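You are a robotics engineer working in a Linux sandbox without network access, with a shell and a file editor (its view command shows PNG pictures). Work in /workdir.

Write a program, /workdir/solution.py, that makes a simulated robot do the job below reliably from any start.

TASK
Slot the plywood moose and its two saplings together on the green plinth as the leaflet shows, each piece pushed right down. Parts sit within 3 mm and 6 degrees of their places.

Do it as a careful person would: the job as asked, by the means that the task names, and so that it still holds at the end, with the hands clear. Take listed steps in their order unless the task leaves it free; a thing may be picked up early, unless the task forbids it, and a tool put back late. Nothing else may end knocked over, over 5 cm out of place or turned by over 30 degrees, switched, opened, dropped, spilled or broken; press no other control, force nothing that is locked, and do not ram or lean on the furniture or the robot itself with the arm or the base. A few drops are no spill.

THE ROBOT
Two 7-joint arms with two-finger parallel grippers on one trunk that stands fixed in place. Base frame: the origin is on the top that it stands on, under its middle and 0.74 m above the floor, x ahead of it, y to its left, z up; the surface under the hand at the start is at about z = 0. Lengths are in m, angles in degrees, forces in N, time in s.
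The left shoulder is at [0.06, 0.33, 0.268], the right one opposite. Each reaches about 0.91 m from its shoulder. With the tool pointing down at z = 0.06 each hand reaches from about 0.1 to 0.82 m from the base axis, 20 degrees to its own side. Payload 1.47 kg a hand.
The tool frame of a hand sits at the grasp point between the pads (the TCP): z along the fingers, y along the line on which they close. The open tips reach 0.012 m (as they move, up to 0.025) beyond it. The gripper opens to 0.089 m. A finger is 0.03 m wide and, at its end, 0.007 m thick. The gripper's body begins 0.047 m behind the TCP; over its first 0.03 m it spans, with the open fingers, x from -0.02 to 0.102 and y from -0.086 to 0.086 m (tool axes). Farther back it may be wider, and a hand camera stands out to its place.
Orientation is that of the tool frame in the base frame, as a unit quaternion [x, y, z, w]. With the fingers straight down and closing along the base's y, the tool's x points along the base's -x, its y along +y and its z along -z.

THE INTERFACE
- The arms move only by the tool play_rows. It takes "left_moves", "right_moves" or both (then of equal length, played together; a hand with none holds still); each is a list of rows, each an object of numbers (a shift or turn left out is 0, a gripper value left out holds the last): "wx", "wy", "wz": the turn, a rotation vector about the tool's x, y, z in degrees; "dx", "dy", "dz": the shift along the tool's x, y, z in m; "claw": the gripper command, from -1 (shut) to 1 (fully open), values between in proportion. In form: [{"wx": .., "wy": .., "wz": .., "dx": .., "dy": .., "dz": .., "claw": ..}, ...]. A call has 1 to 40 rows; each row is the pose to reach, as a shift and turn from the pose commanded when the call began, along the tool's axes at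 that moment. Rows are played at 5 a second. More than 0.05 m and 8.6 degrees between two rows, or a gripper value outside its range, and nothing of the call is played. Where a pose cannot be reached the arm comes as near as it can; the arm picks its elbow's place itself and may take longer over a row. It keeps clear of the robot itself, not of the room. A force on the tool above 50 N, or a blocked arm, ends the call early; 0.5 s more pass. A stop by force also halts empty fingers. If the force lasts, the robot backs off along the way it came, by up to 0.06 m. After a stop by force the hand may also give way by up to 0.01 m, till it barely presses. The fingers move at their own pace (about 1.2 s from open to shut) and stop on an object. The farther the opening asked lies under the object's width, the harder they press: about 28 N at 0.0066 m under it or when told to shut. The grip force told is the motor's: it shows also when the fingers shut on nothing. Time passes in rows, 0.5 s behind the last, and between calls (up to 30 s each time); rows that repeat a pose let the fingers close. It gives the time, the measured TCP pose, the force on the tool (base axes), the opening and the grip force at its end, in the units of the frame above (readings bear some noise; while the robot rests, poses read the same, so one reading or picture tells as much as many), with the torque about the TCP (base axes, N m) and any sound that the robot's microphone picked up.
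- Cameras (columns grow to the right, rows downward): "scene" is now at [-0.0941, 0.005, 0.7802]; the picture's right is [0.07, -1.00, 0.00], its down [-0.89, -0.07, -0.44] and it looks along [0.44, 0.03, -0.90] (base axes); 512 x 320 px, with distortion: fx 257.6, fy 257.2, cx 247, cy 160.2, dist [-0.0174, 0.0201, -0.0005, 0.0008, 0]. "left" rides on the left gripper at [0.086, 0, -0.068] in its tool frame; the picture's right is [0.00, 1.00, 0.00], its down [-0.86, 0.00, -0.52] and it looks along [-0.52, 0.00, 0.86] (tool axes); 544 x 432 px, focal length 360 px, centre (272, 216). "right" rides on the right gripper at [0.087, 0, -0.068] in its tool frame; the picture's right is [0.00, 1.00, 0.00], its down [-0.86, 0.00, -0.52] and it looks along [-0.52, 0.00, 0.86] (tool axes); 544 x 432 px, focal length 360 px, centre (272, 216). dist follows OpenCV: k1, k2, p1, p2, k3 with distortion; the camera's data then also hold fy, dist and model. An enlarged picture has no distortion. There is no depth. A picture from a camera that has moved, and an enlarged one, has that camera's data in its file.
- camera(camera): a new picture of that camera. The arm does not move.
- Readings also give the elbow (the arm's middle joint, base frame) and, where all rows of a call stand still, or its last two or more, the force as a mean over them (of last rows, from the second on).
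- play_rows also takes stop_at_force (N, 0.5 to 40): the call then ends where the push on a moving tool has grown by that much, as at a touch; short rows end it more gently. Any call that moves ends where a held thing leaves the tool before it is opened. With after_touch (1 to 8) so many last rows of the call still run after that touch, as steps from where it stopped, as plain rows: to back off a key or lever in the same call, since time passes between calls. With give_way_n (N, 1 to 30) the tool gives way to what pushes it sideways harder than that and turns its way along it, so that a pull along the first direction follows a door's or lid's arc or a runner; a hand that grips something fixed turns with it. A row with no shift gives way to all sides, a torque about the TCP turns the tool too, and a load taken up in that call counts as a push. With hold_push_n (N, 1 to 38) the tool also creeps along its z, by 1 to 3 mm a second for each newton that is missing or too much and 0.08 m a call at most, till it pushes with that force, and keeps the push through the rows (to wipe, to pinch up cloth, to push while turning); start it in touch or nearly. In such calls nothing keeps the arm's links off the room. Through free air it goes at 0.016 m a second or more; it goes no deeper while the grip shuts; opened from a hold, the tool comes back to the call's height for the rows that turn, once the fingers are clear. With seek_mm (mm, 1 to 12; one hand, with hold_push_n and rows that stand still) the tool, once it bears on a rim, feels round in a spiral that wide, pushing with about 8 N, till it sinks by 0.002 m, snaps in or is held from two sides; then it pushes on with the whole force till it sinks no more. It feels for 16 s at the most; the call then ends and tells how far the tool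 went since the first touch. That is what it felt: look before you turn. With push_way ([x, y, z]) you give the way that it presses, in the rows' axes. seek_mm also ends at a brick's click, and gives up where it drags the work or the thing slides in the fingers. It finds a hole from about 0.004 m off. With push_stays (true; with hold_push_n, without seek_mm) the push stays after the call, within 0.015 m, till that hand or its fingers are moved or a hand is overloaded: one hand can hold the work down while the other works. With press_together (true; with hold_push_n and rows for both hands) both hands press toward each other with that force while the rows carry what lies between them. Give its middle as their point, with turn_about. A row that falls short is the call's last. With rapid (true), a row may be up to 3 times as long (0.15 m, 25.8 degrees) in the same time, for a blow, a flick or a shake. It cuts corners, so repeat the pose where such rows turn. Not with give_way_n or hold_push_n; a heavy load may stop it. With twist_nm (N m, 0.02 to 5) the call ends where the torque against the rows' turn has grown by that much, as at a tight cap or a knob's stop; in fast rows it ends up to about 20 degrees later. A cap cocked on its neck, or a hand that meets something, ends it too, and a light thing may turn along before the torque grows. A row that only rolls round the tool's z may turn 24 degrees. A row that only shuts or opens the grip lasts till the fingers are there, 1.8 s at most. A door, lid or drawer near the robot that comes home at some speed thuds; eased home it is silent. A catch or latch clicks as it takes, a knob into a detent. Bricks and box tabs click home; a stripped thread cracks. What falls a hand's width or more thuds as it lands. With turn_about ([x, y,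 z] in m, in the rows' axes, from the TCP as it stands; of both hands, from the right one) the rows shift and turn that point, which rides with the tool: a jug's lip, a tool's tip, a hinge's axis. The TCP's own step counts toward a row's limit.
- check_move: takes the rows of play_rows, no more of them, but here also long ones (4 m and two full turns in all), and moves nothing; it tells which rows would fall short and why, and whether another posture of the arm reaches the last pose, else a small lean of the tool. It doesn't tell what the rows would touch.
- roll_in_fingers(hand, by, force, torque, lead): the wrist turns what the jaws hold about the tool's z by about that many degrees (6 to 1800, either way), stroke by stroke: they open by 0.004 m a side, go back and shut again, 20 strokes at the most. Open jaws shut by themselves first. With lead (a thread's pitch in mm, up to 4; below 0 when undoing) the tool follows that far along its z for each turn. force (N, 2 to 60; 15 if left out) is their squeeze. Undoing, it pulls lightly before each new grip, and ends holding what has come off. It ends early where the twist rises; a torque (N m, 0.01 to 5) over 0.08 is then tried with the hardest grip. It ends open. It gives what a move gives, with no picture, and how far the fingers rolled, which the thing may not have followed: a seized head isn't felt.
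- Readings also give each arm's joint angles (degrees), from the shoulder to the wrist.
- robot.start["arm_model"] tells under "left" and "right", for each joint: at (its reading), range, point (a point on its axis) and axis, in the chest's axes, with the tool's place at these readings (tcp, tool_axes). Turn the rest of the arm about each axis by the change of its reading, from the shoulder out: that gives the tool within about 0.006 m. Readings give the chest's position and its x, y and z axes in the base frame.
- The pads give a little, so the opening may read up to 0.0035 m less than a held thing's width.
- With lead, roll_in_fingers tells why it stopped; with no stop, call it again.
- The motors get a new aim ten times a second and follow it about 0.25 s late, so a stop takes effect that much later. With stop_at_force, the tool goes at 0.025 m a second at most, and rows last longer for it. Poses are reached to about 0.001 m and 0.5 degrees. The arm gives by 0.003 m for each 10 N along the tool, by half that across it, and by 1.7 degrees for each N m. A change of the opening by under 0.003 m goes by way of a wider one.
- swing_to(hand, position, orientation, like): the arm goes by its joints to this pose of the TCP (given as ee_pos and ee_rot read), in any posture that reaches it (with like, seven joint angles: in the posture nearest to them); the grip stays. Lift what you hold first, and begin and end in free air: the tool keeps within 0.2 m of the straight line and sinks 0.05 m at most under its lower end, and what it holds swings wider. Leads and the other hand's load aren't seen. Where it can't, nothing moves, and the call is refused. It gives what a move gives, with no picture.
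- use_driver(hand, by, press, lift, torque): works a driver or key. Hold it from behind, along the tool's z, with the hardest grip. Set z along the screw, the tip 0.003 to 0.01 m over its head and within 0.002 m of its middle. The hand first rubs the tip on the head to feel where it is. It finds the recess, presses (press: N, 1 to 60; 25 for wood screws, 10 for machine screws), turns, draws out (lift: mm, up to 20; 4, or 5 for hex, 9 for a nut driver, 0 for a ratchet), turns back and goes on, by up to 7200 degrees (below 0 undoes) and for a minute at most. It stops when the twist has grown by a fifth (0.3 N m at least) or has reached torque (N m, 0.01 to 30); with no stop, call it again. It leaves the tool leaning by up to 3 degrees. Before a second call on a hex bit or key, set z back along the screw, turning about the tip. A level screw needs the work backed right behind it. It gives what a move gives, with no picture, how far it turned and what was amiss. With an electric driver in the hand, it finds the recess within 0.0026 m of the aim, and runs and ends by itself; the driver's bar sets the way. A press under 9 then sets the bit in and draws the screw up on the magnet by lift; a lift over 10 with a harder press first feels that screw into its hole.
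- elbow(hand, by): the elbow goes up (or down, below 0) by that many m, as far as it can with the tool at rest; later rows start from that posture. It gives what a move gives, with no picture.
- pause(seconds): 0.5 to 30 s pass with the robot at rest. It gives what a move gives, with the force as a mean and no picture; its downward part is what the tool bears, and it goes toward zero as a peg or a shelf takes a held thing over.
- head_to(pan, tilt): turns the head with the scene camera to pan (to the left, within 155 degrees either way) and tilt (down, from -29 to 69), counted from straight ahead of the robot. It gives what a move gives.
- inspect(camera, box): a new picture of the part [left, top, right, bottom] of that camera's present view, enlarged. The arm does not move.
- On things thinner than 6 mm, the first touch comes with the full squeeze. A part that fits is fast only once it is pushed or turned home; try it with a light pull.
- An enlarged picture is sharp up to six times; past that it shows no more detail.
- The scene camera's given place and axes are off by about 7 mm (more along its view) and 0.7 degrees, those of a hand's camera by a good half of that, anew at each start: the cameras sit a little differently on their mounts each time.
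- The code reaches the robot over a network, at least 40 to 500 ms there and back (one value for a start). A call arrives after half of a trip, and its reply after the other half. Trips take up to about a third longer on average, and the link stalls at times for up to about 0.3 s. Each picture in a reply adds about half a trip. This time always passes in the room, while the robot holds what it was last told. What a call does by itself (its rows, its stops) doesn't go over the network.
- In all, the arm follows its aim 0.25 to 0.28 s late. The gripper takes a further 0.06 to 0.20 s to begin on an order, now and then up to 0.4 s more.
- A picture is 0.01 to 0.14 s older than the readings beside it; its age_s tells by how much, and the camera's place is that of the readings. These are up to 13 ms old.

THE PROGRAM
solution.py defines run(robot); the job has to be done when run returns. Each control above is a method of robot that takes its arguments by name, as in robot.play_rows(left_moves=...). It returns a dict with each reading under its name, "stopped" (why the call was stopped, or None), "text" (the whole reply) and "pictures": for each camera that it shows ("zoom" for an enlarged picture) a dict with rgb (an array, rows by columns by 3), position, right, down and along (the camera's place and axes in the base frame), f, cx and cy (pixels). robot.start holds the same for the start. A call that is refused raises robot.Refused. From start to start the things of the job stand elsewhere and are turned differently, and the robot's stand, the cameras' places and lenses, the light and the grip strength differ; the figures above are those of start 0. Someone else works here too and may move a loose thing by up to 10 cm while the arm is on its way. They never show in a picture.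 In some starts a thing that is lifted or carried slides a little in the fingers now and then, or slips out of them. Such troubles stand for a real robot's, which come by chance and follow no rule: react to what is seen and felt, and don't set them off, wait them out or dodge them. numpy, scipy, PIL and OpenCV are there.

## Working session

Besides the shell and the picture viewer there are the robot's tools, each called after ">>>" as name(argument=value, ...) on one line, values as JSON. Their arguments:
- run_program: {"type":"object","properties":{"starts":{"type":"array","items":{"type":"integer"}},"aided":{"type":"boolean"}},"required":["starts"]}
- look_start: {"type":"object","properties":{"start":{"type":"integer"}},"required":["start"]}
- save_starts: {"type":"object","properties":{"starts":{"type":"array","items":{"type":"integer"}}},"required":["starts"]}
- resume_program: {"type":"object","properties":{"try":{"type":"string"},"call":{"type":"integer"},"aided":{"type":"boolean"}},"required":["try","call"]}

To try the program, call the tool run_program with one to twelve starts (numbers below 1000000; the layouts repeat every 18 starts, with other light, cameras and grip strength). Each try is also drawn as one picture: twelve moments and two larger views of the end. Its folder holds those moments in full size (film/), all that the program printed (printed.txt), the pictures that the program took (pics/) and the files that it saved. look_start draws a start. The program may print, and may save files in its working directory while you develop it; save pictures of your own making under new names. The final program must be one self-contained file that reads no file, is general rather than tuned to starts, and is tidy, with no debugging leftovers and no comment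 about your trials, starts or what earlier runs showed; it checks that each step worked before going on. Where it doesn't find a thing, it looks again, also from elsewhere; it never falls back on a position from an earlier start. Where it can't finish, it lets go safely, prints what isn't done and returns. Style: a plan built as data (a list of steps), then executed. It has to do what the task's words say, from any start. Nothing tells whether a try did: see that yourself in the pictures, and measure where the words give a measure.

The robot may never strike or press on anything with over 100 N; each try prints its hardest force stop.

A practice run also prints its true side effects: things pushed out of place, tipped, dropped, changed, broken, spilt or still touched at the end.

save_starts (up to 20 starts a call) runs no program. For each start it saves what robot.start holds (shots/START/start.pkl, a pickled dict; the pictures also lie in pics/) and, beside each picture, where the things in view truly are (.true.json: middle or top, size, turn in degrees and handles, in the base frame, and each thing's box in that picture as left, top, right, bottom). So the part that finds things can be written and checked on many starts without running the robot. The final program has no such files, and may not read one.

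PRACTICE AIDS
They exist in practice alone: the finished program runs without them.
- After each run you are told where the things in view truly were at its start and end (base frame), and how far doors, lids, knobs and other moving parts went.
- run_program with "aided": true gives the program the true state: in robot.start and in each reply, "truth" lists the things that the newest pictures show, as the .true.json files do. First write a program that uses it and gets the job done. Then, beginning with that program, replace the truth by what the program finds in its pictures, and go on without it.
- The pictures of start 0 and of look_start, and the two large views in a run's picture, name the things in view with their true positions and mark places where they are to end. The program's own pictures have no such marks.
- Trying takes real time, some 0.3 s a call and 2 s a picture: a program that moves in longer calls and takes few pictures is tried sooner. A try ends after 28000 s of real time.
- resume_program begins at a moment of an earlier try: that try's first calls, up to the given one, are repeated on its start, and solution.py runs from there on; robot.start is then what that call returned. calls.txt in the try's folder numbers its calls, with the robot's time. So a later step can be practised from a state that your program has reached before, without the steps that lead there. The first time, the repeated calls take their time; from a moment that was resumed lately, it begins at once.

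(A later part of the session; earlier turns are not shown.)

```bash
cd /workdir; ls; wc -l src/*.py dev/*.py; cat dev/mk.sh; cat src/00_head.py src/10_geometry.py src/20_kit.py
```

```text
dev
pics
runs
shots
solution.py
src
start0
tmp
   12 src/00_head.py
  150 src/10_geometry.py
   51 src/20_kit.py
  180 src/30_vision.py
   92 src/35_search.py
  154 src/50_arm.py
  111 src/55_room.py
  126 src/60_rig.py
  154 src/70_scout.py
  232 src/80_build.py
   50 dev/dbg.py
   59 dev/devlib.py
   14 dev/dry.py
   54 dev/e1.py
   26 dev/e2.py
   39 dev/e3.py
    8 dev/e4.py
   16 dev/e5.py
    9 dev/feas.py
   29 dev/kin0.py
   16 dev/layouts.py
   65 dev/lib0.py
   27 dev/mock.py
   12 dev/mont.py
   20 dev/ortho.py
   20 dev/setup.py
 1726 total
#!/bin/bash
# mk.sh [extra files]: builds solution.py from src (+ extras)
cd /workdir; rm -f solution.py
for f in src/*.py "$@"; do cat $f >> solution.py; [ $f = src/00_head.py ] || printf '\n\n' >> solution.py; done
python3 - <<'P'
s=open('/workdir/solution.py').read().rstrip()+'\n'; open('/workdir/solution.py','w').write(s); compile(s,'s','exec')
P
"""Slots the plywood moose and its two saplings together on the green plinth."""

from collections import namedtuple
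from itertools import chain, islice, product

import cv2
import numpy as np
from numpy.linalg import inv, norm
from scipy.optimize import linear_sum_assignment
from scipy.spatial import cKDTree
from scipy.spatial.transform import Rotation

# ---------------------------------------------------------------- geometry

MM = 0.001
UP = np.array([0.0, 0.0, 1.0])


def pose(position=(0, 0, 0), turn=None):
    matrix = np.eye(4)
    matrix[:3, 3] = position
    if turn is not None:
        matrix[:3, :3] = turn
    return matrix


def turn(axis, degrees):
    return Rotation.from_euler(axis, degrees, degrees=True).as_matrix()


def upright(x, y, z, yaw):
    return pose((x, y, z), turn("z", yaw))


def nudge(step):
    """The pose of a small step: a shift in metres, then a rotation vector in radians."""
    return pose(step[:3], Rotation.from_rotvec(step[3:]).as_matrix())


def step_between(first, second):
    """The step that leads from one pose to another, in the axes of the first."""
    change = inv(first) @ second
    return np.r_[change[:3, 3], Rotation.from_matrix(change[:3, :3]).as_rotvec()]


def gap_between(first, second):
    """How far two poses are apart: metres and degrees."""
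    step = step_between(first, second)
    return norm(step[:3]), np.degrees(norm(step[3:]))


def moved(matrix, points):
    return np.asarray(points) @ matrix[:3, :3].T + matrix[:3, 3]


def shifted(matrix, shift):
    return pose(matrix[:3, 3] + shift, matrix[:3, :3])


def yaw_of(matrix):
    return np.degrees(np.arctan2(matrix[1, 0], matrix[0, 0]))


def unit(vectors):
    return vectors / np.maximum(norm(vectors, axis=-1, keepdims=True), 1e-12)


class Shape:
    """A prism: closed loops in an x-z plane (mm; the outline, then holes), thick along y, then laid in place."""

    def __init__(self, loops, thickness, colour=None, spacing=1.5, laid=np.eye(4)):
        self.half, self.colour, self.unlaid = thickness * MM / 2, colour, inv(laid)
        self.loops = [self._wound(np.array(loop, float) * MM, hole=k > 0) for k, loop in enumerate(loops)]
        self.starts = np.vstack(self.loops)
        self.ends = np.vstack([np.roll(loop, -1, axis=0) for loop in self.loops])
        self.low, self.high = self.starts.min(axis=0), self.starts.max(axis=0)
        self.corners = moved(laid, [(x, y, z) for x, z in self.loops[0] for y in (-self.half, self.half)])
        samples = np.array([sample for loop in self.loops for sample in self._edges(loop, spacing * MM)])
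        points, self.tangents, self.face_a, self.face_b = samples.transpose(1, 0, 2) @ laid[:3, :3].T
        self.points = points + laid[:3, 3] + 0.003 * MM * (self.face_a + self.face_b)
        bend = np.sum(self.face_a * self.face_b, axis=1)
        self.sharp, square = bend < 0.7, np.abs(bend) < 0.01
        rim, faces = self.points[square][::2], np.array([self.face_a[square][::2], self.face_b[square][::2]])
        self.skin, self.skin_normals = np.vstack(rim - 2.5 * MM * faces[::-1]), np.vstack(faces)
        self.rim = np.vstack([np.linspace(start, end, int(norm(end - start) / (2.5 * MM)) + 1, endpoint=False)
                              for start, end in zip(self.starts, self.ends)])
        self.cloud = moved(laid, self._surface(4 * MM))

    @staticmethod
    def _wound(loop, hole):
        after = np.roll(loop, -1, axis=0)
        clockwise = np.sum(loop[:, 0] * after[:, 1] - loop[:, 1] * after[:, 0]) < 0
        return loop if clockwise == hole else loop[::-1]

    def _edges(self, loop, spacing):
        """Points on the prism's edges, each with its tangent and the normals of its two faces."""
        def spread(length):
            count = max(1, round(length / spacing))
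            return (np.arange(count) + 0.5) / count * length

        starts = np.insert(loop, 1, 0.0, axis=1)
        sides = np.roll(starts, -1, axis=0) - starts
        across = np.array([0.0, 1.0, 0.0])
        normals = np.cross(across, unit(sides))
        for k, (start, side) in enumerate(zip(starts, sides)):
            for face in (across, -across):
                for distance in spread(norm(side)):
                    yield start + unit(side) * distance + face * self.half, unit(side), normals[k], face
            for distance in spread(2 * self.half):
                yield start + across * (distance - self.half), across, normals[k], normals[k - 1]

    def _surface(self, spacing):
        """Points all over the prism's walls and faces."""
        outline = (self.loops[0] / MM).astype(np.float32)
        grid = product(*(np.arange(low, high, spacing) for low, high in zip(self.low, self.high)))
        levels = np.linspace(-self.half, self.half, int(2 * self.half / spacing) + 2)
        return [(x, y, z) for x, z in self.rim for y in levels] + [
            (x, y, z) for x, z in grid if cv2.pointPolygonTest(outline, (x / MM, z / MM), False) > 0 for y in levels[[0, -1]]]

    def spaced(self, count):
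        """So many points that are spread evenly over the edges."""
        chosen, gaps = [], norm(self.points, axis=1)
        for _ in range(count):
            chosen.append(self.points[gaps.argmax()])
            gaps = np.minimum(gaps if len(chosen) > 1 else np.inf, norm(self.points - chosen[-1], axis=1))
        return np.array(chosen)

    def hides(self, eye, points):
        """Whether the sight line to each point passes through the prism (all in the shape's axes)."""
        eye = moved(self.unlaid, eye)
        rays = moved(self.unlaid, points) - eye
        rays[np.abs(rays) < 1e-9] = 1e-9
        low = np.array([self.low[0], -self.half, self.low[1]]) + 0.05 * MM
        high = np.array([self.high[0], self.half, self.high[1]]) - 0.05 * MM
        first, second = (low - eye) / rays, (high - eye) / rays
        enter = np.maximum(np.minimum(first, second).max(axis=1), 0)
        leave = np.minimum(np.maximum(first, second).min(axis=1), 1 - 0.5 * MM / norm(rays, axis=1))
        hidden = enter < leave
        if hidden.any():
            ray = rays[hidden][:, None, ::2]
            side, start = self.ends - self.starts, self.starts - eye[::2]
            cross = ray[..., 0] * side[:, 1] - ray[..., 1] * side[:, 0]
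            cross[np.abs(cross) < 1e-15] = 1e-15
            on_ray = (start[:, 0] * side[:, 1] - start[:, 1] * side[:, 0]) / cross
            on_side = (start[:, 0] * ray[..., 1] - start[:, 1] * ray[..., 0]) / cross
            beyond = (on_side >= 0) & (on_side < 1) & (on_ray > enter[hidden, None])
            begins_inside = beyond.sum(axis=1) % 2 == 1
            hidden[hidden] = begins_inside | (beyond & (on_ray < leave[hidden, None])).any(axis=1)
        return hidden


def rectangle(x, z, width, height):
    return [(x + dx * width / 2, z + dz * height / 2) for dx, dz in ((-1, -1), (1, -1), (1, 1), (-1, 1))]


def ellipse(half_width, half_height, corners):
    angles = np.linspace(0, 2 * np.pi, corners, endpoint=False)
    return np.c_[half_width * np.cos(angles), half_height * np.sin(angles)]


def mirrored(right_half):
    return list(right_half) + [(-x, z) for x, z in reversed(right_half) if x != 0]
# ---------------------------------------------------------------- the kit (outlines in mm)

PLY, SLOT = 6.0, 6.6
GREEN, DARK_GREEN, RED, BLACK = (89, 106, 69), (44, 59, 39), (127, 42, 36), (45, 36, 30)
BROWN, TAN, CREAM, BEECH = (88, 56, 39), (150, 106, 66), (170, 143, 113), (125, 93, 65)


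def notch(x, mouth, floor):
    """The corners of a slot with a lead-in, from its left lip to its right."""
    throat = mouth + 3.5 * np.sign(floor - mouth)
    side = [(SLOT / 2 + 2.5, mouth), (SLOT / 2, throat), (SLOT / 2, floor)]
    return [(x - dx, z) for dx, z in side] + [(x + dx, z) for dx, z in reversed(side)]


def oval(width, height, slot_depth, colour):
    side = np.array([(0.547, 0), (0.78, 0.107), (0.928, 0.248), (0.997, 0.419), (0.975, 0.595), (0.864, 0.76),
                     (0.678, 0.887), (0.402, 0.972), (0, 1)]) * (width / 2, height)
    return Shape([mirrored(notch(0, 0, slot_depth)[3:] + side.tolist())], PLY, colour)


def comb(length, width, slots, laid=np.eye(4)):
    cuts = [(x + dx, z) for x in slots for dx, z in ((-3.6, 26), (-3.6, 12), (3.6, 12), (3.6, 26))]
    outline = [(-length / 2, 0), (-length / 2, 26)] + cuts + [(length / 2, 26), (length / 2, 0)]
    return Shape([outline], width, BEECH, spacing=3, laid=laid)


PIECES = {
    "sapling": Shape([mirrored([(10, 0), (12, 2), (12, 12), (5, 13), (5, 18), (21, 18), (10.5, 32), (16, 32),
                                (7, 45), (11, 45), (0, 63)])], PLY, DARK_GREEN),
    "leg": Shape([mirrored([(0, 60), (9, 57), (15, 45), (17, 17), (15, 2), (17, 0), (27, 0), (29, 2), (29, 17),
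                            (27, 40), (29, 72), (26, 93), (16, 104)] + notch(0, 104, 86)[:2:-1])], PLY, BLACK),
    "body": Shape([[(-89, 38), (-70, 52), (-50, 54), *notch(-32, 54, 38), *notch(0, 54.5, 38), (9.5, 55.5),
                    (23, 64.5), *notch(32, 65.3, 48), (60, 70), *notch(92, 73.7, 58), (101.5, 74), (114.5, 86),
                    *notch(124, 86, 68), (133, 86), (148, 75), *notch(158, 74, 58), (176, 70), (182, 58), (180, 46),
                    (172, 40), (156, 42), (136, 46), (122, 38), (118, 17), (112, 20), (109.5, 37), (102, 38),
                    (84, 30), (78, 8), (75, 0), *notch(64, 0, 16)[::-1], *notch(-64, 0, 16)[::-1], (-75, 0),
                    (-80, 8), (-82, 26), (-87, 32)]], PLY, BROWN),
    "belly rib": oval(54, 68, 34, TAN),
    "shoulder rib": oval(72, 86, 50, BROWN),
    "scarf": oval(46, 62, 28, RED),
    "muzzle": oval(36, 52, 20, BLACK),
    "antlers": Shape([mirrored(notch(0, 0, 16)[3:] + [
        (15, 0), (16, 14), (33.5, 17), (38, 25), (17, 28), (17, 34), (58, 42), (72, 54), (78, 76), (68, 64),
        (66, 84), (57, 68), (52, 88), (45, 68), (37, 82), (33, 58), (24, 66), (19, 52)])], PLY, CREAM),
}
PLINTH = Shape([[*ellipse(118, 58, 32)], rectangle(64, 0, SLOT, 58.6), rectangle(-64, 0, SLOT, 58.6),
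                rectangle(16, 43, 24.6, SLOT), rectangle(-16, -43, 24.6, SLOT)], 22, GREEN,
               laid=pose((0, 0, 11 * MM), turn("x", -90)))
RACK_SLOTS = (-76, -38, 0, 38, 76)
RACK = comb(190, 74, RACK_SLOTS)
BODY_HOLDER = comb(60, 116, [0], laid=upright(0, 0, 0, 90))
```

```bash
cd /workdir; cat src/30_vision.py src/35_search.py
```

```text
# ---------------------------------------------------------------- fitting shapes to pictures

SHADOW_HEIGHT = 4 * MM


class Lens:
    """A hand camera: the correction to its stated place and axes, and its colour cast, found by calibration."""

    def __init__(self):
        self.correction, self.cast = np.eye(4), np.zeros(3)


class View:
    """One picture, with the camera that took it and the things that may stand in its way."""

    def __init__(self, picture, eye, lens, blockers=()):
        left, _, right = np.linalg.svd(np.c_[picture["right"], picture["down"], picture["along"]])
        self.stated = pose(eye, left @ right)
        self.lens, self.blockers = lens, list(blockers)
        self.focal = picture["f"]
        self.centre = np.array([picture["cx"], picture["cy"]]) - 0.5
        self.rgb = picture["rgb"].astype(np.float32)
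        self.tones = cv2.GaussianBlur(self.rgb, (0, 0), 0.7)
        self.size = np.array(self.rgb.shape[1::-1])

    @property
    def camera(self):
        return self.stated @ self.lens.correction

    def project(self, points):
        """Pixels and depths of points."""
        local = moved(inv(self.camera), points)
        depth = np.maximum(local[..., 2], 1e-3)
        return self.centre + self.focal * local[..., :2] / depth[..., None], depth

    def contains(self, pixels, margin=2):
        return np.all((pixels > margin) & (pixels < self.size - 1 - margin), axis=-1)

    def sees(self, points, scene):
        pixels, depth = self.project(points)
        seen = self.contains(pixels) & (depth > 0.02)
        for part in list(scene) + self.blockers:
            back = inv(part.pose)
            seen[seen] = ~part.shape.hides(moved(back, self.camera[:3, 3]), moved(back, points[seen]))
        return seen


class Part:
    """A shape at a pose, and the part that it stands in."""

    def __init__(self, name, shape, place=None):
        self.name, self.shape, self.pose, self.support = name, shape, place, None

    @property
    def corners(self):
        return moved(self.pose, self.shape.corners)


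def sample(image, pixels):
    """The image's values at any array of pixel positions."""
    flat = pixels.reshape(-1, 2).astype(np.float32)
    grid = np.pad(flat, ((0, -len(flat) % 512 + 512), (0, 0))).reshape(-1, 512, 2)
    values = cv2.remap(image, grid, None, cv2.INTER_LINEAR, borderMode=cv2.BORDER_REPLICATE)
    return values.reshape(grid.shape[0] * 512, -1)[:len(flat)].reshape(*pixels.shape[:-1], -1)


def visible_edges(view, parts, scene):
    """Points and tangents of the parts' outlines and sharp edges that the view should show."""
    points, tangents = [], []
    for part in parts:
        shape = part.shape
        sight = unit(moved(inv(part.pose), view.camera[:3, 3]) - shape.points)
        first, second = np.sum(sight * shape.face_a, axis=1), np.sum(sight * shape.face_b, axis=1)
        outline = first * second < 0
        crease = shape.sharp & (first > 0) & (second > 0)
        keep = (outline | crease) & (np.abs(np.sum(sight * shape.tangents, axis=1)) < 0.97)
        points.append(moved(part.pose, shape.points[keep]))
        tangents.append(shape.tangents[keep] @ part.pose[:3, :3].T)
    points, tangents = np.vstack(points), np.vstack(tangents)
    seen = points[:, 2] > SHADOW_HEIGHT
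    seen[seen] = view.sees(points[seen], list(parts) + [other for other in scene if other not in parts])
    return points[seen], tangents[seen]


def edge_profiles(view, points, tangents, reach):
    """Each point's pixel and edge normal, and along that normal the colour change and contrast."""
    pixels, _ = view.project(points)
    along = unit(view.project(points + tangents * 0.1 * MM)[0] - pixels)
    normals = along[:, ::-1] * (1, -1)
    across = np.arange(-reach - 1, reach + 2)[None, :, None, None] * normals[:, None, None]
    aside = np.array([-2.0, -1.0, 0.0, 1.0, 2.0])[None, None, :, None] * along[:, None, None]
    tones = sample(view.tones, pixels[:, None, None] + across + aside).mean(axis=2)
    change = norm(tones[:, 2:] - tones[:, :-2], axis=-1)
    return pixels, normals, change, change / (tones[:, 1:-1].mean(axis=-1) + 25)


def pixels_per_metre(view, points):
    return view.focal / np.median(view.project(points)[1])


def match_edges(view, points, tangents, reach):
    """For each point: the normal, the signed pixels to the edge found within reach (m), its weight."""
    span = int(np.clip(np.ceil(reach * pixels_per_metre(view, points)), 2, 40)) + 1
    _, normals, change, contrast = edge_profiles(view, points, tangents, span)
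    before, here, after, contrast = change[:, :-2], change[:, 1:-1], change[:, 2:], contrast[:, 1:-1]
    offsets = np.arange(-span + 1, span)
    weights = ((here >= before) & (here > after) & (contrast > 0.03)) * contrast / (contrast + 0.15)
    best = (weights * np.exp(-(offsets / span) ** 2)).argmax(axis=1)
    before, here, after, weights = (table[np.arange(len(points)), best] for table in (before, here, after, weights))
    fraction = 0.5 * (after - before) / np.maximum(2 * here - before - after, 1e-6)
    return normals, offsets[best] + np.clip(fraction, -0.5, 0.5), weights


def pixel_slopes(view, points, normals, frame):
    """How fast each point's pixel moves along its normal as the points step in the given frame."""
    camera = view.camera
    x, y, z = moved(inv(camera), points).T
    pull = np.c_[normals[:, 0], normals[:, 1], -(normals[:, 0] * x + normals[:, 1] * y) / z]
    pull = (view.focal * pull / z[:, None]) @ camera[:3, :3].T @ frame[:3, :3]
    return np.c_[pull, np.cross(moved(inv(frame), points), pull)]


def carry(parts, old, new):
    """Moves parts along with a frame that goes from old to new."""
    change = new @ inv(old)
    for part in parts:
        part.pose = change @ part.pose


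def spread(shift, degrees):
    """Standard deviations of a pose, from millimetres and degrees along and about x, y, z."""
    return np.maximum(np.r_[np.broadcast_to(shift, 3) * MM, np.radians(np.broadcast_to(degrees, 3))], 1e-6)


def fit(parts, views, scene, doubt, reaches=(2.0, 1.0, 0.5, 0.3), expected=None, lenses=()):
    """Moves parts as one, in the axes of the first, until their edges lie on those in the views.

    doubt tells how far they may be from the expected pose. Lenses given are calibrated too.
    """
    lead = parts[0]
    expected = lead.pose.copy() if expected is None else expected
    stiffness = np.concatenate([doubt] + [spread(4, 0.6)] * len(lenses)) ** -2.0
    for reach in reaches:
        edges = [visible_edges(view, parts, scene) for view in views]
        began = lead.pose.copy()
        for _ in range(3):
            strain = [step_between(expected, lead.pose)]
            strain += [step_between(np.eye(4), lens.correction) for lens in lenses]
            normal, pull = np.diag(stiffness), -stiffness * np.concatenate(strain)
            change = lead.pose @ inv(began)
            for view, (points, tangents) in zip(views, edges):
                if len(points) < 5:
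                    continue
                points, tangents = moved(change, points), tangents @ change[:3, :3].T
                normals, offsets, weights = match_edges(view, points, tangents, reach * MM)
                slopes = np.zeros((len(points), len(stiffness)))
                slopes[:, :6] = pixel_slopes(view, points, normals, lead.pose)
                if view.lens in lenses:
                    first = 6 + 6 * lenses.index(view.lens)
                    slopes[:, first:first + 6] = -pixel_slopes(view, points, normals, view.camera)
                scale = max(0.4, 0.35 * reach * MM * pixels_per_metre(view, points))
                weights = weights / (1 + (offsets / scale) ** 2) ** 2 / (2 * scale) ** 2
                normal += slopes.T @ (slopes * weights[:, None])
                pull += slopes.T @ (weights * offsets)
            step = np.linalg.solve(normal, pull)
            carry(parts, lead.pose, lead.pose @ nudge(step[:6]))
            for lens, lens_step in zip(lenses, step[6:].reshape(-1, 6)):
                lens.correction = lens.correction @ nudge(lens_step)


def agreement(parts, views, scene, slack=0.5 * MM):
    """The share of the parts' visible edges that the views show in their places."""
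    hits = []
    for view in views:
        points, tangents = visible_edges(view, parts, scene)
        if len(points) >= 5:
            _, offsets, weights = match_edges(view, points, tangents, slack)
            hits.append((weights > 0.2) & (np.abs(offsets) < max(0.8, slack * pixels_per_metre(view, points))))
    hits = np.concatenate(hits) if hits else []
    return float(np.mean(hits)) if len(hits) >= 20 else 0.0
# ---------------------------------------------------------------- recognising shapes

TABLE = np.array([(0.0, -0.7), (0.6, 0.8)])
FAIR_LIKENESS = 0.25


def tint(colours):
    """Colours as logarithms: red over green, blue over green, and brightness."""
    red, green, blue = np.moveaxis(np.log(np.asarray(colours, np.float32) + 8), -1, 0)
    return np.stack([red - green, blue - green, (red + green + blue) / 3], axis=-1)


def colour_match(view, colours, paint):
    """From 0 to 1: how well colours in a view fit a paint."""
    wanted = tint(paint)
    slack = np.array([0.1 + 0.25 * abs(wanted[0] - 0.2), 0.12, 0.6])
    return 1 / (1 + np.sum(((tint(colours) - view.lens.cast - wanted) / slack) ** 2, axis=-1) ** 2 / 4)


def skin_colours(view, part, scene):
    """The colours that the view shows where the part's surface should be."""
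    shape = part.shape
    facing = np.sum(unit(moved(inv(part.pose), view.camera[:3, 3]) - shape.skin) * shape.skin_normals, axis=1)
    points = moved(part.pose, shape.skin[facing > 0.35])
    points = points[view.sees(points, [part] + [other for other in scene if other is not part])]
    return sample(view.tones, view.project(points)[0]) if len(points) else np.zeros((0, 3))


def likeness(parts, views, scene):
    """From 0 to 1: how well the views show the parts in their places, by edges and by colour."""
    scene = list(parts) + [other for other in scene if other not in parts]
    matches = np.concatenate([colour_match(view, skin_colours(view, part, scene), part.shape.colour)
                              for view in views for part in parts])
    return agreement(parts, views, scene) * float(np.mean(matches)) if len(matches) >= 10 else 0.0


def level_map(view, height, area, cell, paint):
    """A level plane as the view shows it, on a grid: edge strength by doubled direction, and colour match."""
    x, y = np.meshgrid(*(np.arange(low, high, cell / 2) for low, high in area.T))
    pixels, depth = view.project(np.dstack([x, y, np.full_like(x, height)]))
    blurred = cv2.GaussianBlur(view.rgb, (0, 0), max(0.5, 0.3 * cell * view.focal / np.median(depth)))
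    colours = cv2.remap(blurred, pixels.astype(np.float32), None, cv2.INTER_LINEAR)
    levels = np.log(colours + 25)
    edges = np.sum((cv2.Sobel(levels, cv2.CV_32F, 1, 0) + 1j * cv2.Sobel(levels, cv2.CV_32F, 0, 1)) ** 2, axis=-1)
    edges /= np.abs(edges) + 0.5 ** 2
    layers = np.dstack([edges.real, edges.imag, colour_match(view, colours, paint)])
    return cv2.GaussianBlur((layers * view.contains(pixels, 4)[..., None]).astype(np.float32), (0, 0), 1.3)[::2, ::2]


def search(view, shape, area, posture=np.eye(4), cell=3 * MM, sweep=180, count=4):
    """Likely poses of a shape that rests on the table in a posture, by the edges and colour of its top face."""
    points, skin = moved(posture, shape.points), moved(posture, shape.skin)
    tangents, height = shape.tangents @ posture[:3, :3].T, points[:, 2].max()
    top = (points[:, 2] > height - 0.1 * MM) & (np.abs(tangents[:, 2]) < 0.1)
    points, tangents, skin = (a @ (1, 1j, 0) for a in (points[top], tangents[top], skin[skin[:, 2] > height - 0.1 * MM]))
    radius = int(np.abs(points).max() / cell) + 2
    grid = np.stack(np.meshgrid(*np.linspace(*area, 40).T, height), axis=-1).reshape(-1, 3)
    shown = grid[view.sees(grid, []), :2]
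    if not len(shown):
        return []
    area = np.array([shown.min(axis=0), shown.max(axis=0)]) + np.array([[-1], [1]]) * (radius + 5) * cell
    layers = level_map(view, height, area, cell, shape.colour)
    yaws = np.linspace(0, sweep, int(np.radians(sweep) * radius / 1.6) + 1, endpoint=False)
    scores = []
    for spin in np.exp(1j * np.radians(yaws)):
        stamp = np.zeros((2 * radius + 1, 2 * radius + 1, 3), np.float32)
        normals = -(tangents * spin) ** 2
        for layer, (spots, values) in enumerate(((points, normals.real), (points, normals.imag), (skin, 0.4))):
            cells = np.rint(spots * spin / cell + radius * (1 + 1j))
            np.add.at(stamp, (cells.imag.astype(int), cells.real.astype(int), layer), values / len(spots))
        scores.append(cv2.matchTemplate(layers, stamp, cv2.TM_CCORR))
    scores, poses = np.array(scores), []
    for _ in range(count):
        k, row, column = np.unravel_index(scores.argmax(), scores.shape)
        poses.append(upright(*(area[0] + cell * (radius + np.array([column, row]))), 0, yaws[k]) @ posture)
        scores[:, max(row - 6, 0):row + 7, max(column - 6, 0):column + 7] = -1
    return poses


def best_fit(parts, starts, views, scene, doubt, reaches):
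    """Fits parts from several starting poses of the first, keeps the best and gives its likeness.

    Where none is fair, the parts stay where they were.
    """
    lead, trials = parts[0], [(FAIR_LIKENESS, parts[0].pose)]
    for start in starts:
        carry(parts, lead.pose, start)
        fit(parts, views, scene, doubt, reaches)
        trials.append((likeness(parts, views, scene), lead.pose))
    score, best = max(trials, key=lambda trial: trial[0])
    carry(parts, lead.pose, best)
    return score if score > FAIR_LIKENESS else 0.0
```

```bash
cd /workdir; cat src/50_arm.py src/55_room.py src/60_rig.py
```

```text
# ---------------------------------------------------------------- the arms

TOOL_DOWN = np.diag([-1.0, 1.0, -1.0])
CAMERA_IN_TOOL = pose((0.0865, 0.0, -0.0677), turn("y", -31.13) @ turn("z", 90))
WIDEST = 0.089
HAND_BALLS = np.array([(0, 0, -290), (0, 0, -190), (0, 15, -115), (0, -15, -115), (86, 0, -72),
                       (0, 45, -50), (0, -45, -50), (0, 0, 5), (0, 0, 5)]) * MM
LINK_BALLS, LOAD_BALLS = 11, 24
RADII = np.array([55, 55, 50, 55, 50, 50, 50, 50, 40, 45, 45, 45, 45, 50, 50, 25, 30, 30, 20, 20]
                 + [10] * LOAD_BALLS) * MM
PAD = Shape([rectangle(0, -25, 33, 50)], 8.5, spacing=20)
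FINGER_BACK = Shape([rectangle(0, -45, 24, 70)], 22, spacing=20)
GRIPPER_BODY = Shape([rectangle(0, -135, 78, 150)], 105, spacing=50)
CAMERA_HOUSING = Shape([rectangle(68, -82, 72, 66)], 32, spacing=50)


class Trouble(Exception):
    """Something did not go as planned."""


class NoWay(Trouble):
    """An arm cannot get to where it should."""


def tip_reach(gap):
    """How far the finger tips stand beyond the tool point; the fingers swing on 55 mm links."""
    return np.sqrt(0.055 ** 2 - (gap / 2 - 0.009) ** 2) - 0.030


def hand_clearance(tool, gap, points, held=()):
    """How far a hand keeps from the table and from points; those of the held piece may lie between its fingers."""
    x, y, z = moved(inv(tool), np.vstack([-UP, points, *held])).T
    inner, tip = np.abs(y) - gap / 2, tip_reach(gap)
    finger = np.maximum.reduce([np.abs(x) - 0.015, inner - 0.007 - 0.45 * np.clip(tip - z, 0, 0.06), z - tip])
    finger[len(points) + 1:] = np.maximum(finger, -inner)[len(points) + 1:]
    palm = np.maximum.reduce([np.abs(x) - np.clip(-0.5 * z, 0.02, 0.038), inner - 0.045, z + 0.047])
    camera = np.maximum.reduce([np.abs(x - 0.051) - 0.051, np.abs(y) - 0.03, z + 0.047])
    corners = [(side * across, sign * along, height) for side in (1, -1) for sign in (1, -1) for across, along, height in (
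        (0.015, gap / 2 + 0.007, tip), (0.024, gap / 2 + 0.045, -0.047), (0.038, gap / 2 + 0.045, -0.076))]
    lowest = moved(tool, corners + [(0.102, 0.03, -0.047), (0.102, -0.03, -0.047)])[:, 2].min()
    return min(finger.min(), palm.min(), camera.min(), lowest)


class Arm:
    """One arm: its kinematics, its readings and its straight moves."""

    def __init__(self, rig, name):
        model, chest = rig.robot.start["arm_model"][name], np.array(rig.robot.start["chest position"])
        self.rig, self.name, self.side = rig, name, 1 if name == "left" else -1
        self.zero, self.limits = np.array(model["at"]), np.array(model["range"])
        self.pivots, self.axes = np.array(model["point"]) + chest, unit(np.array(model["axis"]))
        self.zero_tool = pose(np.array(model["tcp"]) + chest, np.array(model["tool_axes"]).T)
        self.lens = Lens()
        self.aim, self.held, self.grip = self.tool, None, None

    def reading(self, what):
        return np.array(self.rig.reply[f"{self.name}_{what}"], float)

    @property
    def tool(self):
        return pose(self.reading("ee_pos"), Rotation.from_quat(self.reading("ee_rot")).as_matrix())

    @property
    def angles(self):
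        return self.reading("joint angles")

    @property
    def gap(self):
        return float(np.clip(self.reading("finger_gap"), 0, WIDEST))

    def chain(self, angles):
        """Tool poses, joint pivots and joint axes for rows of joint angles."""
        vectors = self.axes * np.radians(angles - self.zero)[..., None]
        turns = Rotation.from_rotvec(vectors.reshape(-1, 3)).as_matrix().reshape(-1, 7, 3, 3)
        joints = np.tile(np.eye(4), (len(angles), 7, 1, 1))
        joints[..., :3, :3] = turns
        joints[..., :3, 3] = self.pivots - np.einsum("njab,jb->nja", turns, self.pivots)
        for k in range(1, 7):
            joints[:, k] = joints[:, k - 1] @ joints[:, k]
        pivots = np.einsum("njab,jb->nja", joints[..., :3, :3], self.pivots) + joints[..., :3, 3]
        return joints[:, 6] @ self.zero_tool, pivots, np.einsum("njab,jb->nja", joints[..., :3, :3], self.axes)

    def solve(self, tools, seeds):
        """Joint angles for the tool poses, keeping each seed's upper-arm twist, and which were found."""
        angles = seeds.copy()
        reached, _, axes = self.chain(angles)
        x_now, x_wanted = reached[:, :3, 0], tools[:, :3, 0]
        angles[:, 6] += np.degrees(np.arctan2(np.sum(np.cross(x_now, x_wanted) * axes[:, 6], axis=1),
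                                              np.sum(x_now * x_wanted, axis=1)))
        active = np.arange(len(angles))
        for _ in range(25):
            reached, pivots, axes = self.chain(angles[active])
            twist = Rotation.from_matrix(tools[active, :3, :3] @ reached[:, :3, :3].transpose(0, 2, 1))
            error = np.c_[tools[active, :3, 3] - reached[:, :3, 3], 0.3 * twist.as_rotvec()]
            rates = np.concatenate([np.cross(axes, reached[:, None, :3, 3] - pivots), 0.3 * axes], axis=2)
            rates[:, 2] = 0
            step = rates @ np.linalg.solve(rates.transpose(0, 2, 1) @ rates + 1e-4 * np.eye(6), error[..., None])
            angles[active] += np.degrees(step[..., 0] / np.maximum(1, 2 * np.abs(step).max(axis=1)))
            active = active[norm(error, axis=1) > 0.5 * MM]
            if not len(active):
                break
        angles[:, ::2] = (angles[:, ::2] + 180) % 360 - 180
        return angles, ~np.isin(np.arange(len(angles)), active)

    def seeds(self, tools):
        """Starting postures for each tool pose: several twists of the upper arm."""
        away = tools[:, :3, 3] - 0.2 * tools[:, :3, 2] - self.pivots[0]
        bearing = np.degrees(np.arctan2(away[:, 1], away[:, 0])) * self.axes[0, 2]
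        kinds = [(-twist, -15, twist, 120, 0, 75, 0) for twist in (0, -20, 20, -40, 40, -60, 60)]
        return np.array(kinds, float) + bearing[:, None, None] * np.eye(7)[0]

    def balls(self, angles):
        """Centres of the spheres (of RADII) that cover the arm, the hand and its load in each posture."""
        tools, pivots, axes = self.chain(angles)
        shoulder, elbow, wrist = pivots[:, 1], pivots[:, 3], pivots[:, 4]
        upper = unit(pivots[:, 2] - shoulder)
        fore = axes[:, 4] * np.sign(np.sum(axes[:, 4] * (wrist - elbow), axis=1, keepdims=True))
        inward, elbow_out, wrist_out = (self.side * sign * axes[:, k] for sign, k in ((-1, 1), (1, 3), (1, 5)))
        links = [shoulder + 0.085 * inward, shoulder + 0.07 * inward + 0.11 * upper, shoulder + 0.2 * upper,
                 elbow, elbow + 0.075 * elbow_out, wrist - 0.3 * fore + 0.06 * elbow_out, wrist - 0.28 * fore,
                 wrist - 0.19 * fore, wrist - 0.09 * fore + 0.06 * wrist_out, wrist + 0.065 * wrist_out, wrist]
        hand = HAND_BALLS.copy()
        hand[-2:, 1] = np.array([1, -1]) * (self.gap / 2 + 0.003)
        load = moved(self.grip.pose, self.held.shape.spaced(LOAD_BALLS)) if self.held else np.zeros((LOAD_BALLS, 3))
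        hand = np.einsum("nab,kb->nka", tools[:, :3, :3], np.vstack([hand, load])) + tools[:, None, :3, 3]
        return np.concatenate([np.stack(links, axis=1), hand], axis=1)

    def solids(self, tool=None):
        """Blocks that stand for the hand in pictures; the fingers come first."""
        tool = self.tool if tool is None else tool
        blocks = [(shape, (0, sign * (self.gap / 2 + shape.half), tip_reach(self.gap) + MM))
                  for shape in (PAD, FINGER_BACK) for sign in (1, -1)]
        blocks += [(GRIPPER_BODY, (0, 0, 0)), (CAMERA_HOUSING, (0, 0, 0))]
        return [Part("hand", shape, tool @ pose(offset)) for shape, offset in blocks]

    def play(self, goals, gap=None, **options):
        """Plays tool poses as rows and keeps track of the commanded pose; tells why it stopped, if it did."""
        steps = [step_between(self.aim, goal) for goal in goals]
        rows = [dict(zip(("dx", "dy", "dz", "wx", "wy", "wz"), map(float, np.r_[step[:3], np.degrees(step[3:])])))
                for step in steps]
        if gap is not None:
            rows = [dict(row, claw=float(2 * gap / WIDEST - 1)) for row in rows]
        stopped = self.rig.call("play_rows", **{f"{self.name}_moves": rows}, **options)["stopped"]
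        self.aim = self.tool if stopped or "hold_push_n" in options else goals[-1]
        return stopped

    def glide(self, goal, pace=0.03, rest=1, **options):
        """Moves the tool straight to the goal, by pace metres a row at most, and rests there for some rows."""
        step = step_between(self.aim, goal)
        count = int(np.clip(np.ceil(max(norm(step[:3]) / pace, np.degrees(norm(step[3:])) / 6)), 1, 40 - rest))
        return self.play([self.aim @ nudge(step * k / count) for k in range(1, count + 1)] + [goal] * rest, **options)

    def set_gap(self, gap):
        self.play([self.aim] * 2, gap=gap)
# ---------------------------------------------------------------- room to move

CAMERA_POST = np.linspace((0.02, 0.0, 0.08), (-0.14, 0.0, 0.85), 16)
JOINT_WEIGHTS = np.array([2, 2, 2, 2, 2, 2, 1]) / 600
Posture = namedtuple("Posture", "route angles cost crowding")


def tightness(clearance):
    return np.where(clearance < 0, np.inf, np.maximum(0, 1 - clearance / 0.04) ** 2)


class Room:
    """The space that one arm may use at present; planned are postures that the other arm is about to take."""

    def __init__(self, rig, arm, planned=()):
        self.rig, self.arm, other = rig, arm, rig.other(arm)
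        self.standing = self.trees(other, other.angles[None])
        self.planned = self.trees(other, np.vstack([other.angles, *planned]))
        self.foot, self.other_foot = (cKDTree(np.linspace(each.pivots[0] * (1, 1, 0), each.pivots[0], 8))
                                      for each in (arm, other))
        self.post = cKDTree(CAMERA_POST)
        resting = [part for part in rig.scene if part not in (arm.held, other.held)]
        self.kit = cKDTree(np.vstack([-UP] + [moved(part.pose, part.shape.points[::8]) for part in resting]))

    @staticmethod
    def trees(arm, angles):
        balls = arm.balls(angles)
        return [(cKDTree(balls[:, RADII == radius].reshape(-1, 3)), radius) for radius in np.unique(RADII)]

    def wall_clearance(self, balls):
        """How far each posture keeps from the walls, the leaflet, the table, the camera post and the arms' feet."""
        x, y, z = balls.transpose(2, 0, 1)
        width, leaflet = self.rig.width, np.maximum(0.9 * (self.rig.front + 0.45 * z - x), z - 0.28)
        room = np.minimum.reduce([width["left"] - y, width["right"] + y, leaflet, 0.66 - x, z + 0.02,
                                  self.post.query(balls)[0] - 0.05, self.other_foot.query(balls)[0] - 0.075])
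        room[:, LINK_BALLS:] = np.minimum(room[:, LINK_BALLS:], self.foot.query(balls[:, LINK_BALLS:])[0] - 0.05)
        return (room - RADII).min(axis=1)

    def arm_clearance(self, balls, trees=None):
        """How far each posture keeps from the other arm."""
        gaps = np.min([tree.query(balls)[0] - radius for tree, radius in trees or self.standing], axis=0)
        return (gaps - RADII[:balls.shape[1]]).min(axis=1)

    def kit_clearance(self, balls):
        """How far each posture keeps from the things on the table."""
        return (self.kit.query(balls, distance_upper_bound=0.2)[0] - RADII).min(axis=1)

    def postures(self, routes, costs=0.0, meeting=False):
        """The postures in which the arm can follow routes (lists of tool poses, joined by straight moves).

        At a meeting, the route takes the hand right up to the other.
        """
        arm, routes = self.arm, np.array(routes)
        seeds = arm.seeds(routes[:, 0])
        numbers = np.repeat(np.arange(len(routes)), seeds.shape[1])
        cost = np.broadcast_to(costs, len(routes))[numbers].astype(float)
        crowding, trail = np.zeros(len(cost)), seeds.reshape(-1, 1, 7)
        for k in range(routes.shape[1]):
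            angles, found = arm.solve(routes[numbers, k], trail[:, -1])
            margins = np.minimum(angles - arm.limits[:, 0], arm.limits[:, 1] - angles) + (0, 0, 0, 5, 0, 0, -5)
            keep = found & (margins.min(axis=1) > 7) & ((k == 0) | (np.abs(angles - trail[:, -1]).max(axis=1) < 90))
            if not keep.any():
                return []
            trail = np.concatenate([trail, angles[:, None]], axis=1)
            numbers, cost, crowding, trail, angles, margins = (
                table[keep] for table in (numbers, cost, crowding, trail, angles, margins))
            balls = arm.balls(angles)
            crowding += tightness(self.arm_clearance(balls[:, :LINK_BALLS + 2] if meeting and k else balls, self.planned) - 0.015)
            cost += tightness(self.wall_clearance(balls)) + tightness(self.kit_clearance(balls) if k == 0 else 1)
            cost += np.sum(np.maximum(0, 1 - margins / 30) ** 2, axis=1)
            cost += np.maximum(0, 1 - np.abs(angles[:, 5]) / 30) + np.maximum(0, 1 - angles[:, 3] / 40)
        first = trail[:, 1]
        cost += 0.5 * (first[:, 2] / 60) ** 2 + 2 * (np.abs(first[:, 4]) > 100) + np.abs(first - arm.angles) @ JOINT_WEIGHTS
        return [Posture(numbers[k], trail[k, 1:], cost[k], crowding[k]) for k in np.argsort(cost) if cost[k] < np.inf]

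    def spare(self, angles):
        """For each posture, its clearances beyond those needed for a swing."""
        balls = self.arm.balls(angles)
        return np.c_[self.wall_clearance(balls), self.kit_clearance(balls) - 0.02, self.arm_clearance(balls) - 0.01]

    def is_clear(self, start, end):
        """Whether a swing between two postures keeps clear, or at least is nowhere tighter than at its ends."""
        angles = np.linspace(start, end, 8 + int(np.abs(end - start).max() / 6))
        path = self.arm.chain(angles)[0][:, :3, 3]
        straight = np.linspace(path[0], path[-1], len(path))
        if path[:, 2].min() < straight[:, 2].min() - 0.04 or cKDTree(straight).query(path)[0].max() > 0.18:
            return False
        spare = self.spare(angles)
        return bool(np.all(spare >= np.minimum(0, spare[[0, -1]].min(axis=0) - 0.003)))

    def detour(self, end):
        """One or two postures by way of which clear swings lead to the end, or None."""
        start, limits, dice = self.arm.angles, self.arm.limits, np.random.default_rng(0)
        vias = start + (end - start) * dice.uniform(-0.1, 1.1, (300, 1)) - (0, 0, 0, 20, 0, 0, 0)
        vias = np.clip(vias + dice.normal(size=vias.shape) * (25, 15, 25, 25, 10, 25, 30), limits[:, 0] + 12, limits[:, 1] - 12)
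        vias = vias[(self.spare(vias).min(axis=1) > 0.005) & (vias[:, 5] > 15)]
        reached, leading = [], []
        for via in sorted(vias, key=lambda via: (np.abs(via - start) + np.abs(via - end)) @ JOINT_WEIGHTS)[:80]:
            out, on = self.is_clear(start, via), self.is_clear(via, end)
            if out and on:
                return [via]
            (reached if out else leading if on else []).append(via)
        return next((list(pair) for pair in product(reached[:12], leading[:12]) if self.is_clear(*pair)), None)

    def ways(self, postures):
        """Postures to which a clear way leads, the best first, each with the postures to go by."""
        postures = sorted((each for each in postures if each.crowding < np.inf), key=lambda each: each.cost + each.crowding)
        for batch in (postures[:6], postures[6:30], postures[30::10]):
            yield from ((each, []) for each in batch if self.is_clear(self.arm.angles, each.angles[0]))
            detours = ((each, self.detour(each.angles[0])) for each in batch[:3])
            yield from ((each, vias) for each, vias in detours if vias)
# ---------------------------------------------------------------- the robot


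class Rig:
    """The robot: both arms, the bounds that they keep within, and the things that they must clear."""

    def __init__(self, robot):
        self.robot, self.reply = robot, robot.start
        self.arms = {name: Arm(self, name) for name in ("left", "right")}
        self.scene = []
        self.width = {name: abs(arm.pivots[0, 1]) + 0.14 for name, arm in self.arms.items()}
        self.front = 0.40

    def call(self, control, **arguments):
        """Uses one of the robot's controls, and notices if a held piece is lost."""
        try:
            reply = getattr(self.robot, control)(**arguments)
        except self.robot.Refused as refusal:
            raise NoWay(f"{control} was refused: {refusal}") from refusal
        if "left_ee_pos" in reply:
            self.reply = reply
        for arm in self.arms.values():
            if arm.held and arm.gap < arm.grip.width - 4.5 * MM:
                piece, arm.held = arm.held, None
                piece.pose = arm.tool @ arm.grip.pose
                raise Trouble(f"the {piece.name} slipped out of the fingers")
            if arm.held:
                arm.held.pose = arm.tool @ arm.grip.pose
        return reply

    def other(self, arm):
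        return self.arms["right" if arm.name == "left" else "left"]

    def nearest_first(self, point):
        return sorted(self.arms.values(), key=lambda arm: -arm.side * point[1])

    def swing(self, arm, angles, tool=None):
        tool = arm.chain(angles[None])[0][0] if tool is None else tool
        reply = self.call("swing_to", hand=arm.name, position=tool[:3, 3].tolist(), like=angles.tolist(),
                          orientation=Rotation.from_matrix(tool[:3, :3]).as_quat().tolist())
        if reply["stopped"] or gap_between(arm.tool, tool)[0] > 0.01:
            raise Trouble(f"the {arm.name} arm was stopped on its way: {reply['stopped']}")
        arm.aim = tool

    def try_travel(self, room, routes, postures):
        """Swings to the best of the postures to which a way is found, and gives that posture."""
        for posture, vias in islice(room.ways(postures), 12):
            try:
                for via in vias:
                    self.swing(room.arm, via)
                self.swing(room.arm, posture.angles[0], routes[posture.route][0])
            except NoWay:
                continue
            return posture
        return None

    def park(self, arm, planned=()):
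        """Takes a hand up and out to its own side, clear of the postures planned for the other arm."""
        room, foot = Room(self, arm, planned), arm.pivots[0] * (1, 1, 0)
        routes = [[upright(*foot, bearing) @ upright(radius, 0, height, yaw) @ pose(turn=TOOL_DOWN)]
                  for bearing in range(-100, 101, 20) for radius in (0.22, 0.34) for height in (0.42, 0.56)
                  for yaw in (-110, 0, 110)]
        return self.try_travel(room, routes, room.postures(routes, [-5 * arm.side * route[0][1, 3] for route in routes]))

    def travel(self, arm, routes, costs=0.0, planned=(), may_clear=True, meeting=False):
        """Swings the arm to the start of the best of the routes, after clearing the other arm away if that helps."""
        def attempt(leeway=np.inf):
            room = Room(self, arm, planned)
            postures = room.postures(routes, costs, meeting)
            if postures and min(each.cost + each.crowding for each in postures) <= postures[0].cost + leeway:
                return postures, self.try_travel(room, routes, postures)
            return postures, None

        postures, posture = attempt(1.5 if may_clear else np.inf)
        for wanted in postures[:15:3] if may_clear else []:
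            for sweep in (np.linspace(arm.angles, wanted.angles[0], 6), wanted.angles):
                if posture is None and self.park(self.other(arm), [sweep, wanted.angles]):
                    posture = attempt()[1]
        posture = posture or attempt()[1]
        if posture is None:
            raise NoWay(f"the {arm.name} arm finds no clear way")
        return posture

    def aim_camera(self, arm, target, distances, headings, pitches, cost_of=lambda eye: 0.0, **options):
        """Takes a hand to where its camera looks at the target; the values listed first are preferred."""
        routes, costs = [], []
        for (i, distance), (j, heading), (k, pitch) in product(*map(enumerate, (distances, headings, pitches))):
            tools = [gaze(target, distance, heading, pitch, roll) for roll in (0, 180)]
            cost = cost_of((tools[0] @ CAMERA_IN_TOOL)[:3, 3]) + i / len(distances) + j / len(headings) + k / len(pitches)
            for tool in tools:
                routes.append([tool])
                costs.append(cost if tool[2, 3] > 0.14 else np.inf)
        self.travel(arm, routes, costs, **options)
        if not arm.held and arm.gap < WIDEST - 5 * MM:
            arm.set_gap(WIDEST)
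        else:
            self.call("pause", seconds=0.5)

    def picture(self, arm, around=None):
        """A view from a hand's camera: all of it, or enlarged to the given points."""
        box = None if around is None else self.frame(arm, around)
        if box is None:
            reply = self.call("camera", camera=arm.name)
        else:
            reply = self.call("inspect", camera=arm.name, box=box)
        blockers = arm.solids()[:4] + self.other(arm).solids()
        return View(next(iter(reply["pictures"].values())), (arm.tool @ CAMERA_IN_TOOL)[:3, 3], arm.lens, blockers)

    def frame(self, arm, points):
        """The box of the camera's picture that holds the points, if that is worth enlarging."""
        picture = self.robot.start["pictures"][arm.name]
        size = np.array(picture["rgb"].shape[1::-1])
        local = moved(inv(arm.tool @ CAMERA_IN_TOOL @ arm.lens.correction), points)
        pixels = (picture["cx"], picture["cy"]) + picture["f"] * local[:, :2] / np.maximum(local[:, 2:], 0.02)
        low, high = np.clip(pixels.min(axis=0) - 12, 0, size), np.clip(pixels.max(axis=0) + 12, 0, size)
        share = max(np.max((high - low) / size), 1 / 6)
        if share > 0.9:
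            return None
        corner = np.clip((low + high - share * size) / 2, 0, size * (1 - share))
        return [int(value) for value in np.r_[corner, corner + share * size]]


def gaze(target, distance, heading, pitch, roll=0):
    """The tool pose whose camera looks at the target along a heading, pitch degrees downward."""
    axes = turn("z", heading) @ turn("y", 90 + pitch) @ turn("z", 90 + roll)
    return pose(np.asarray(target) - distance * axes[:, 2], axes) @ inv(CAMERA_IN_TOOL)
```

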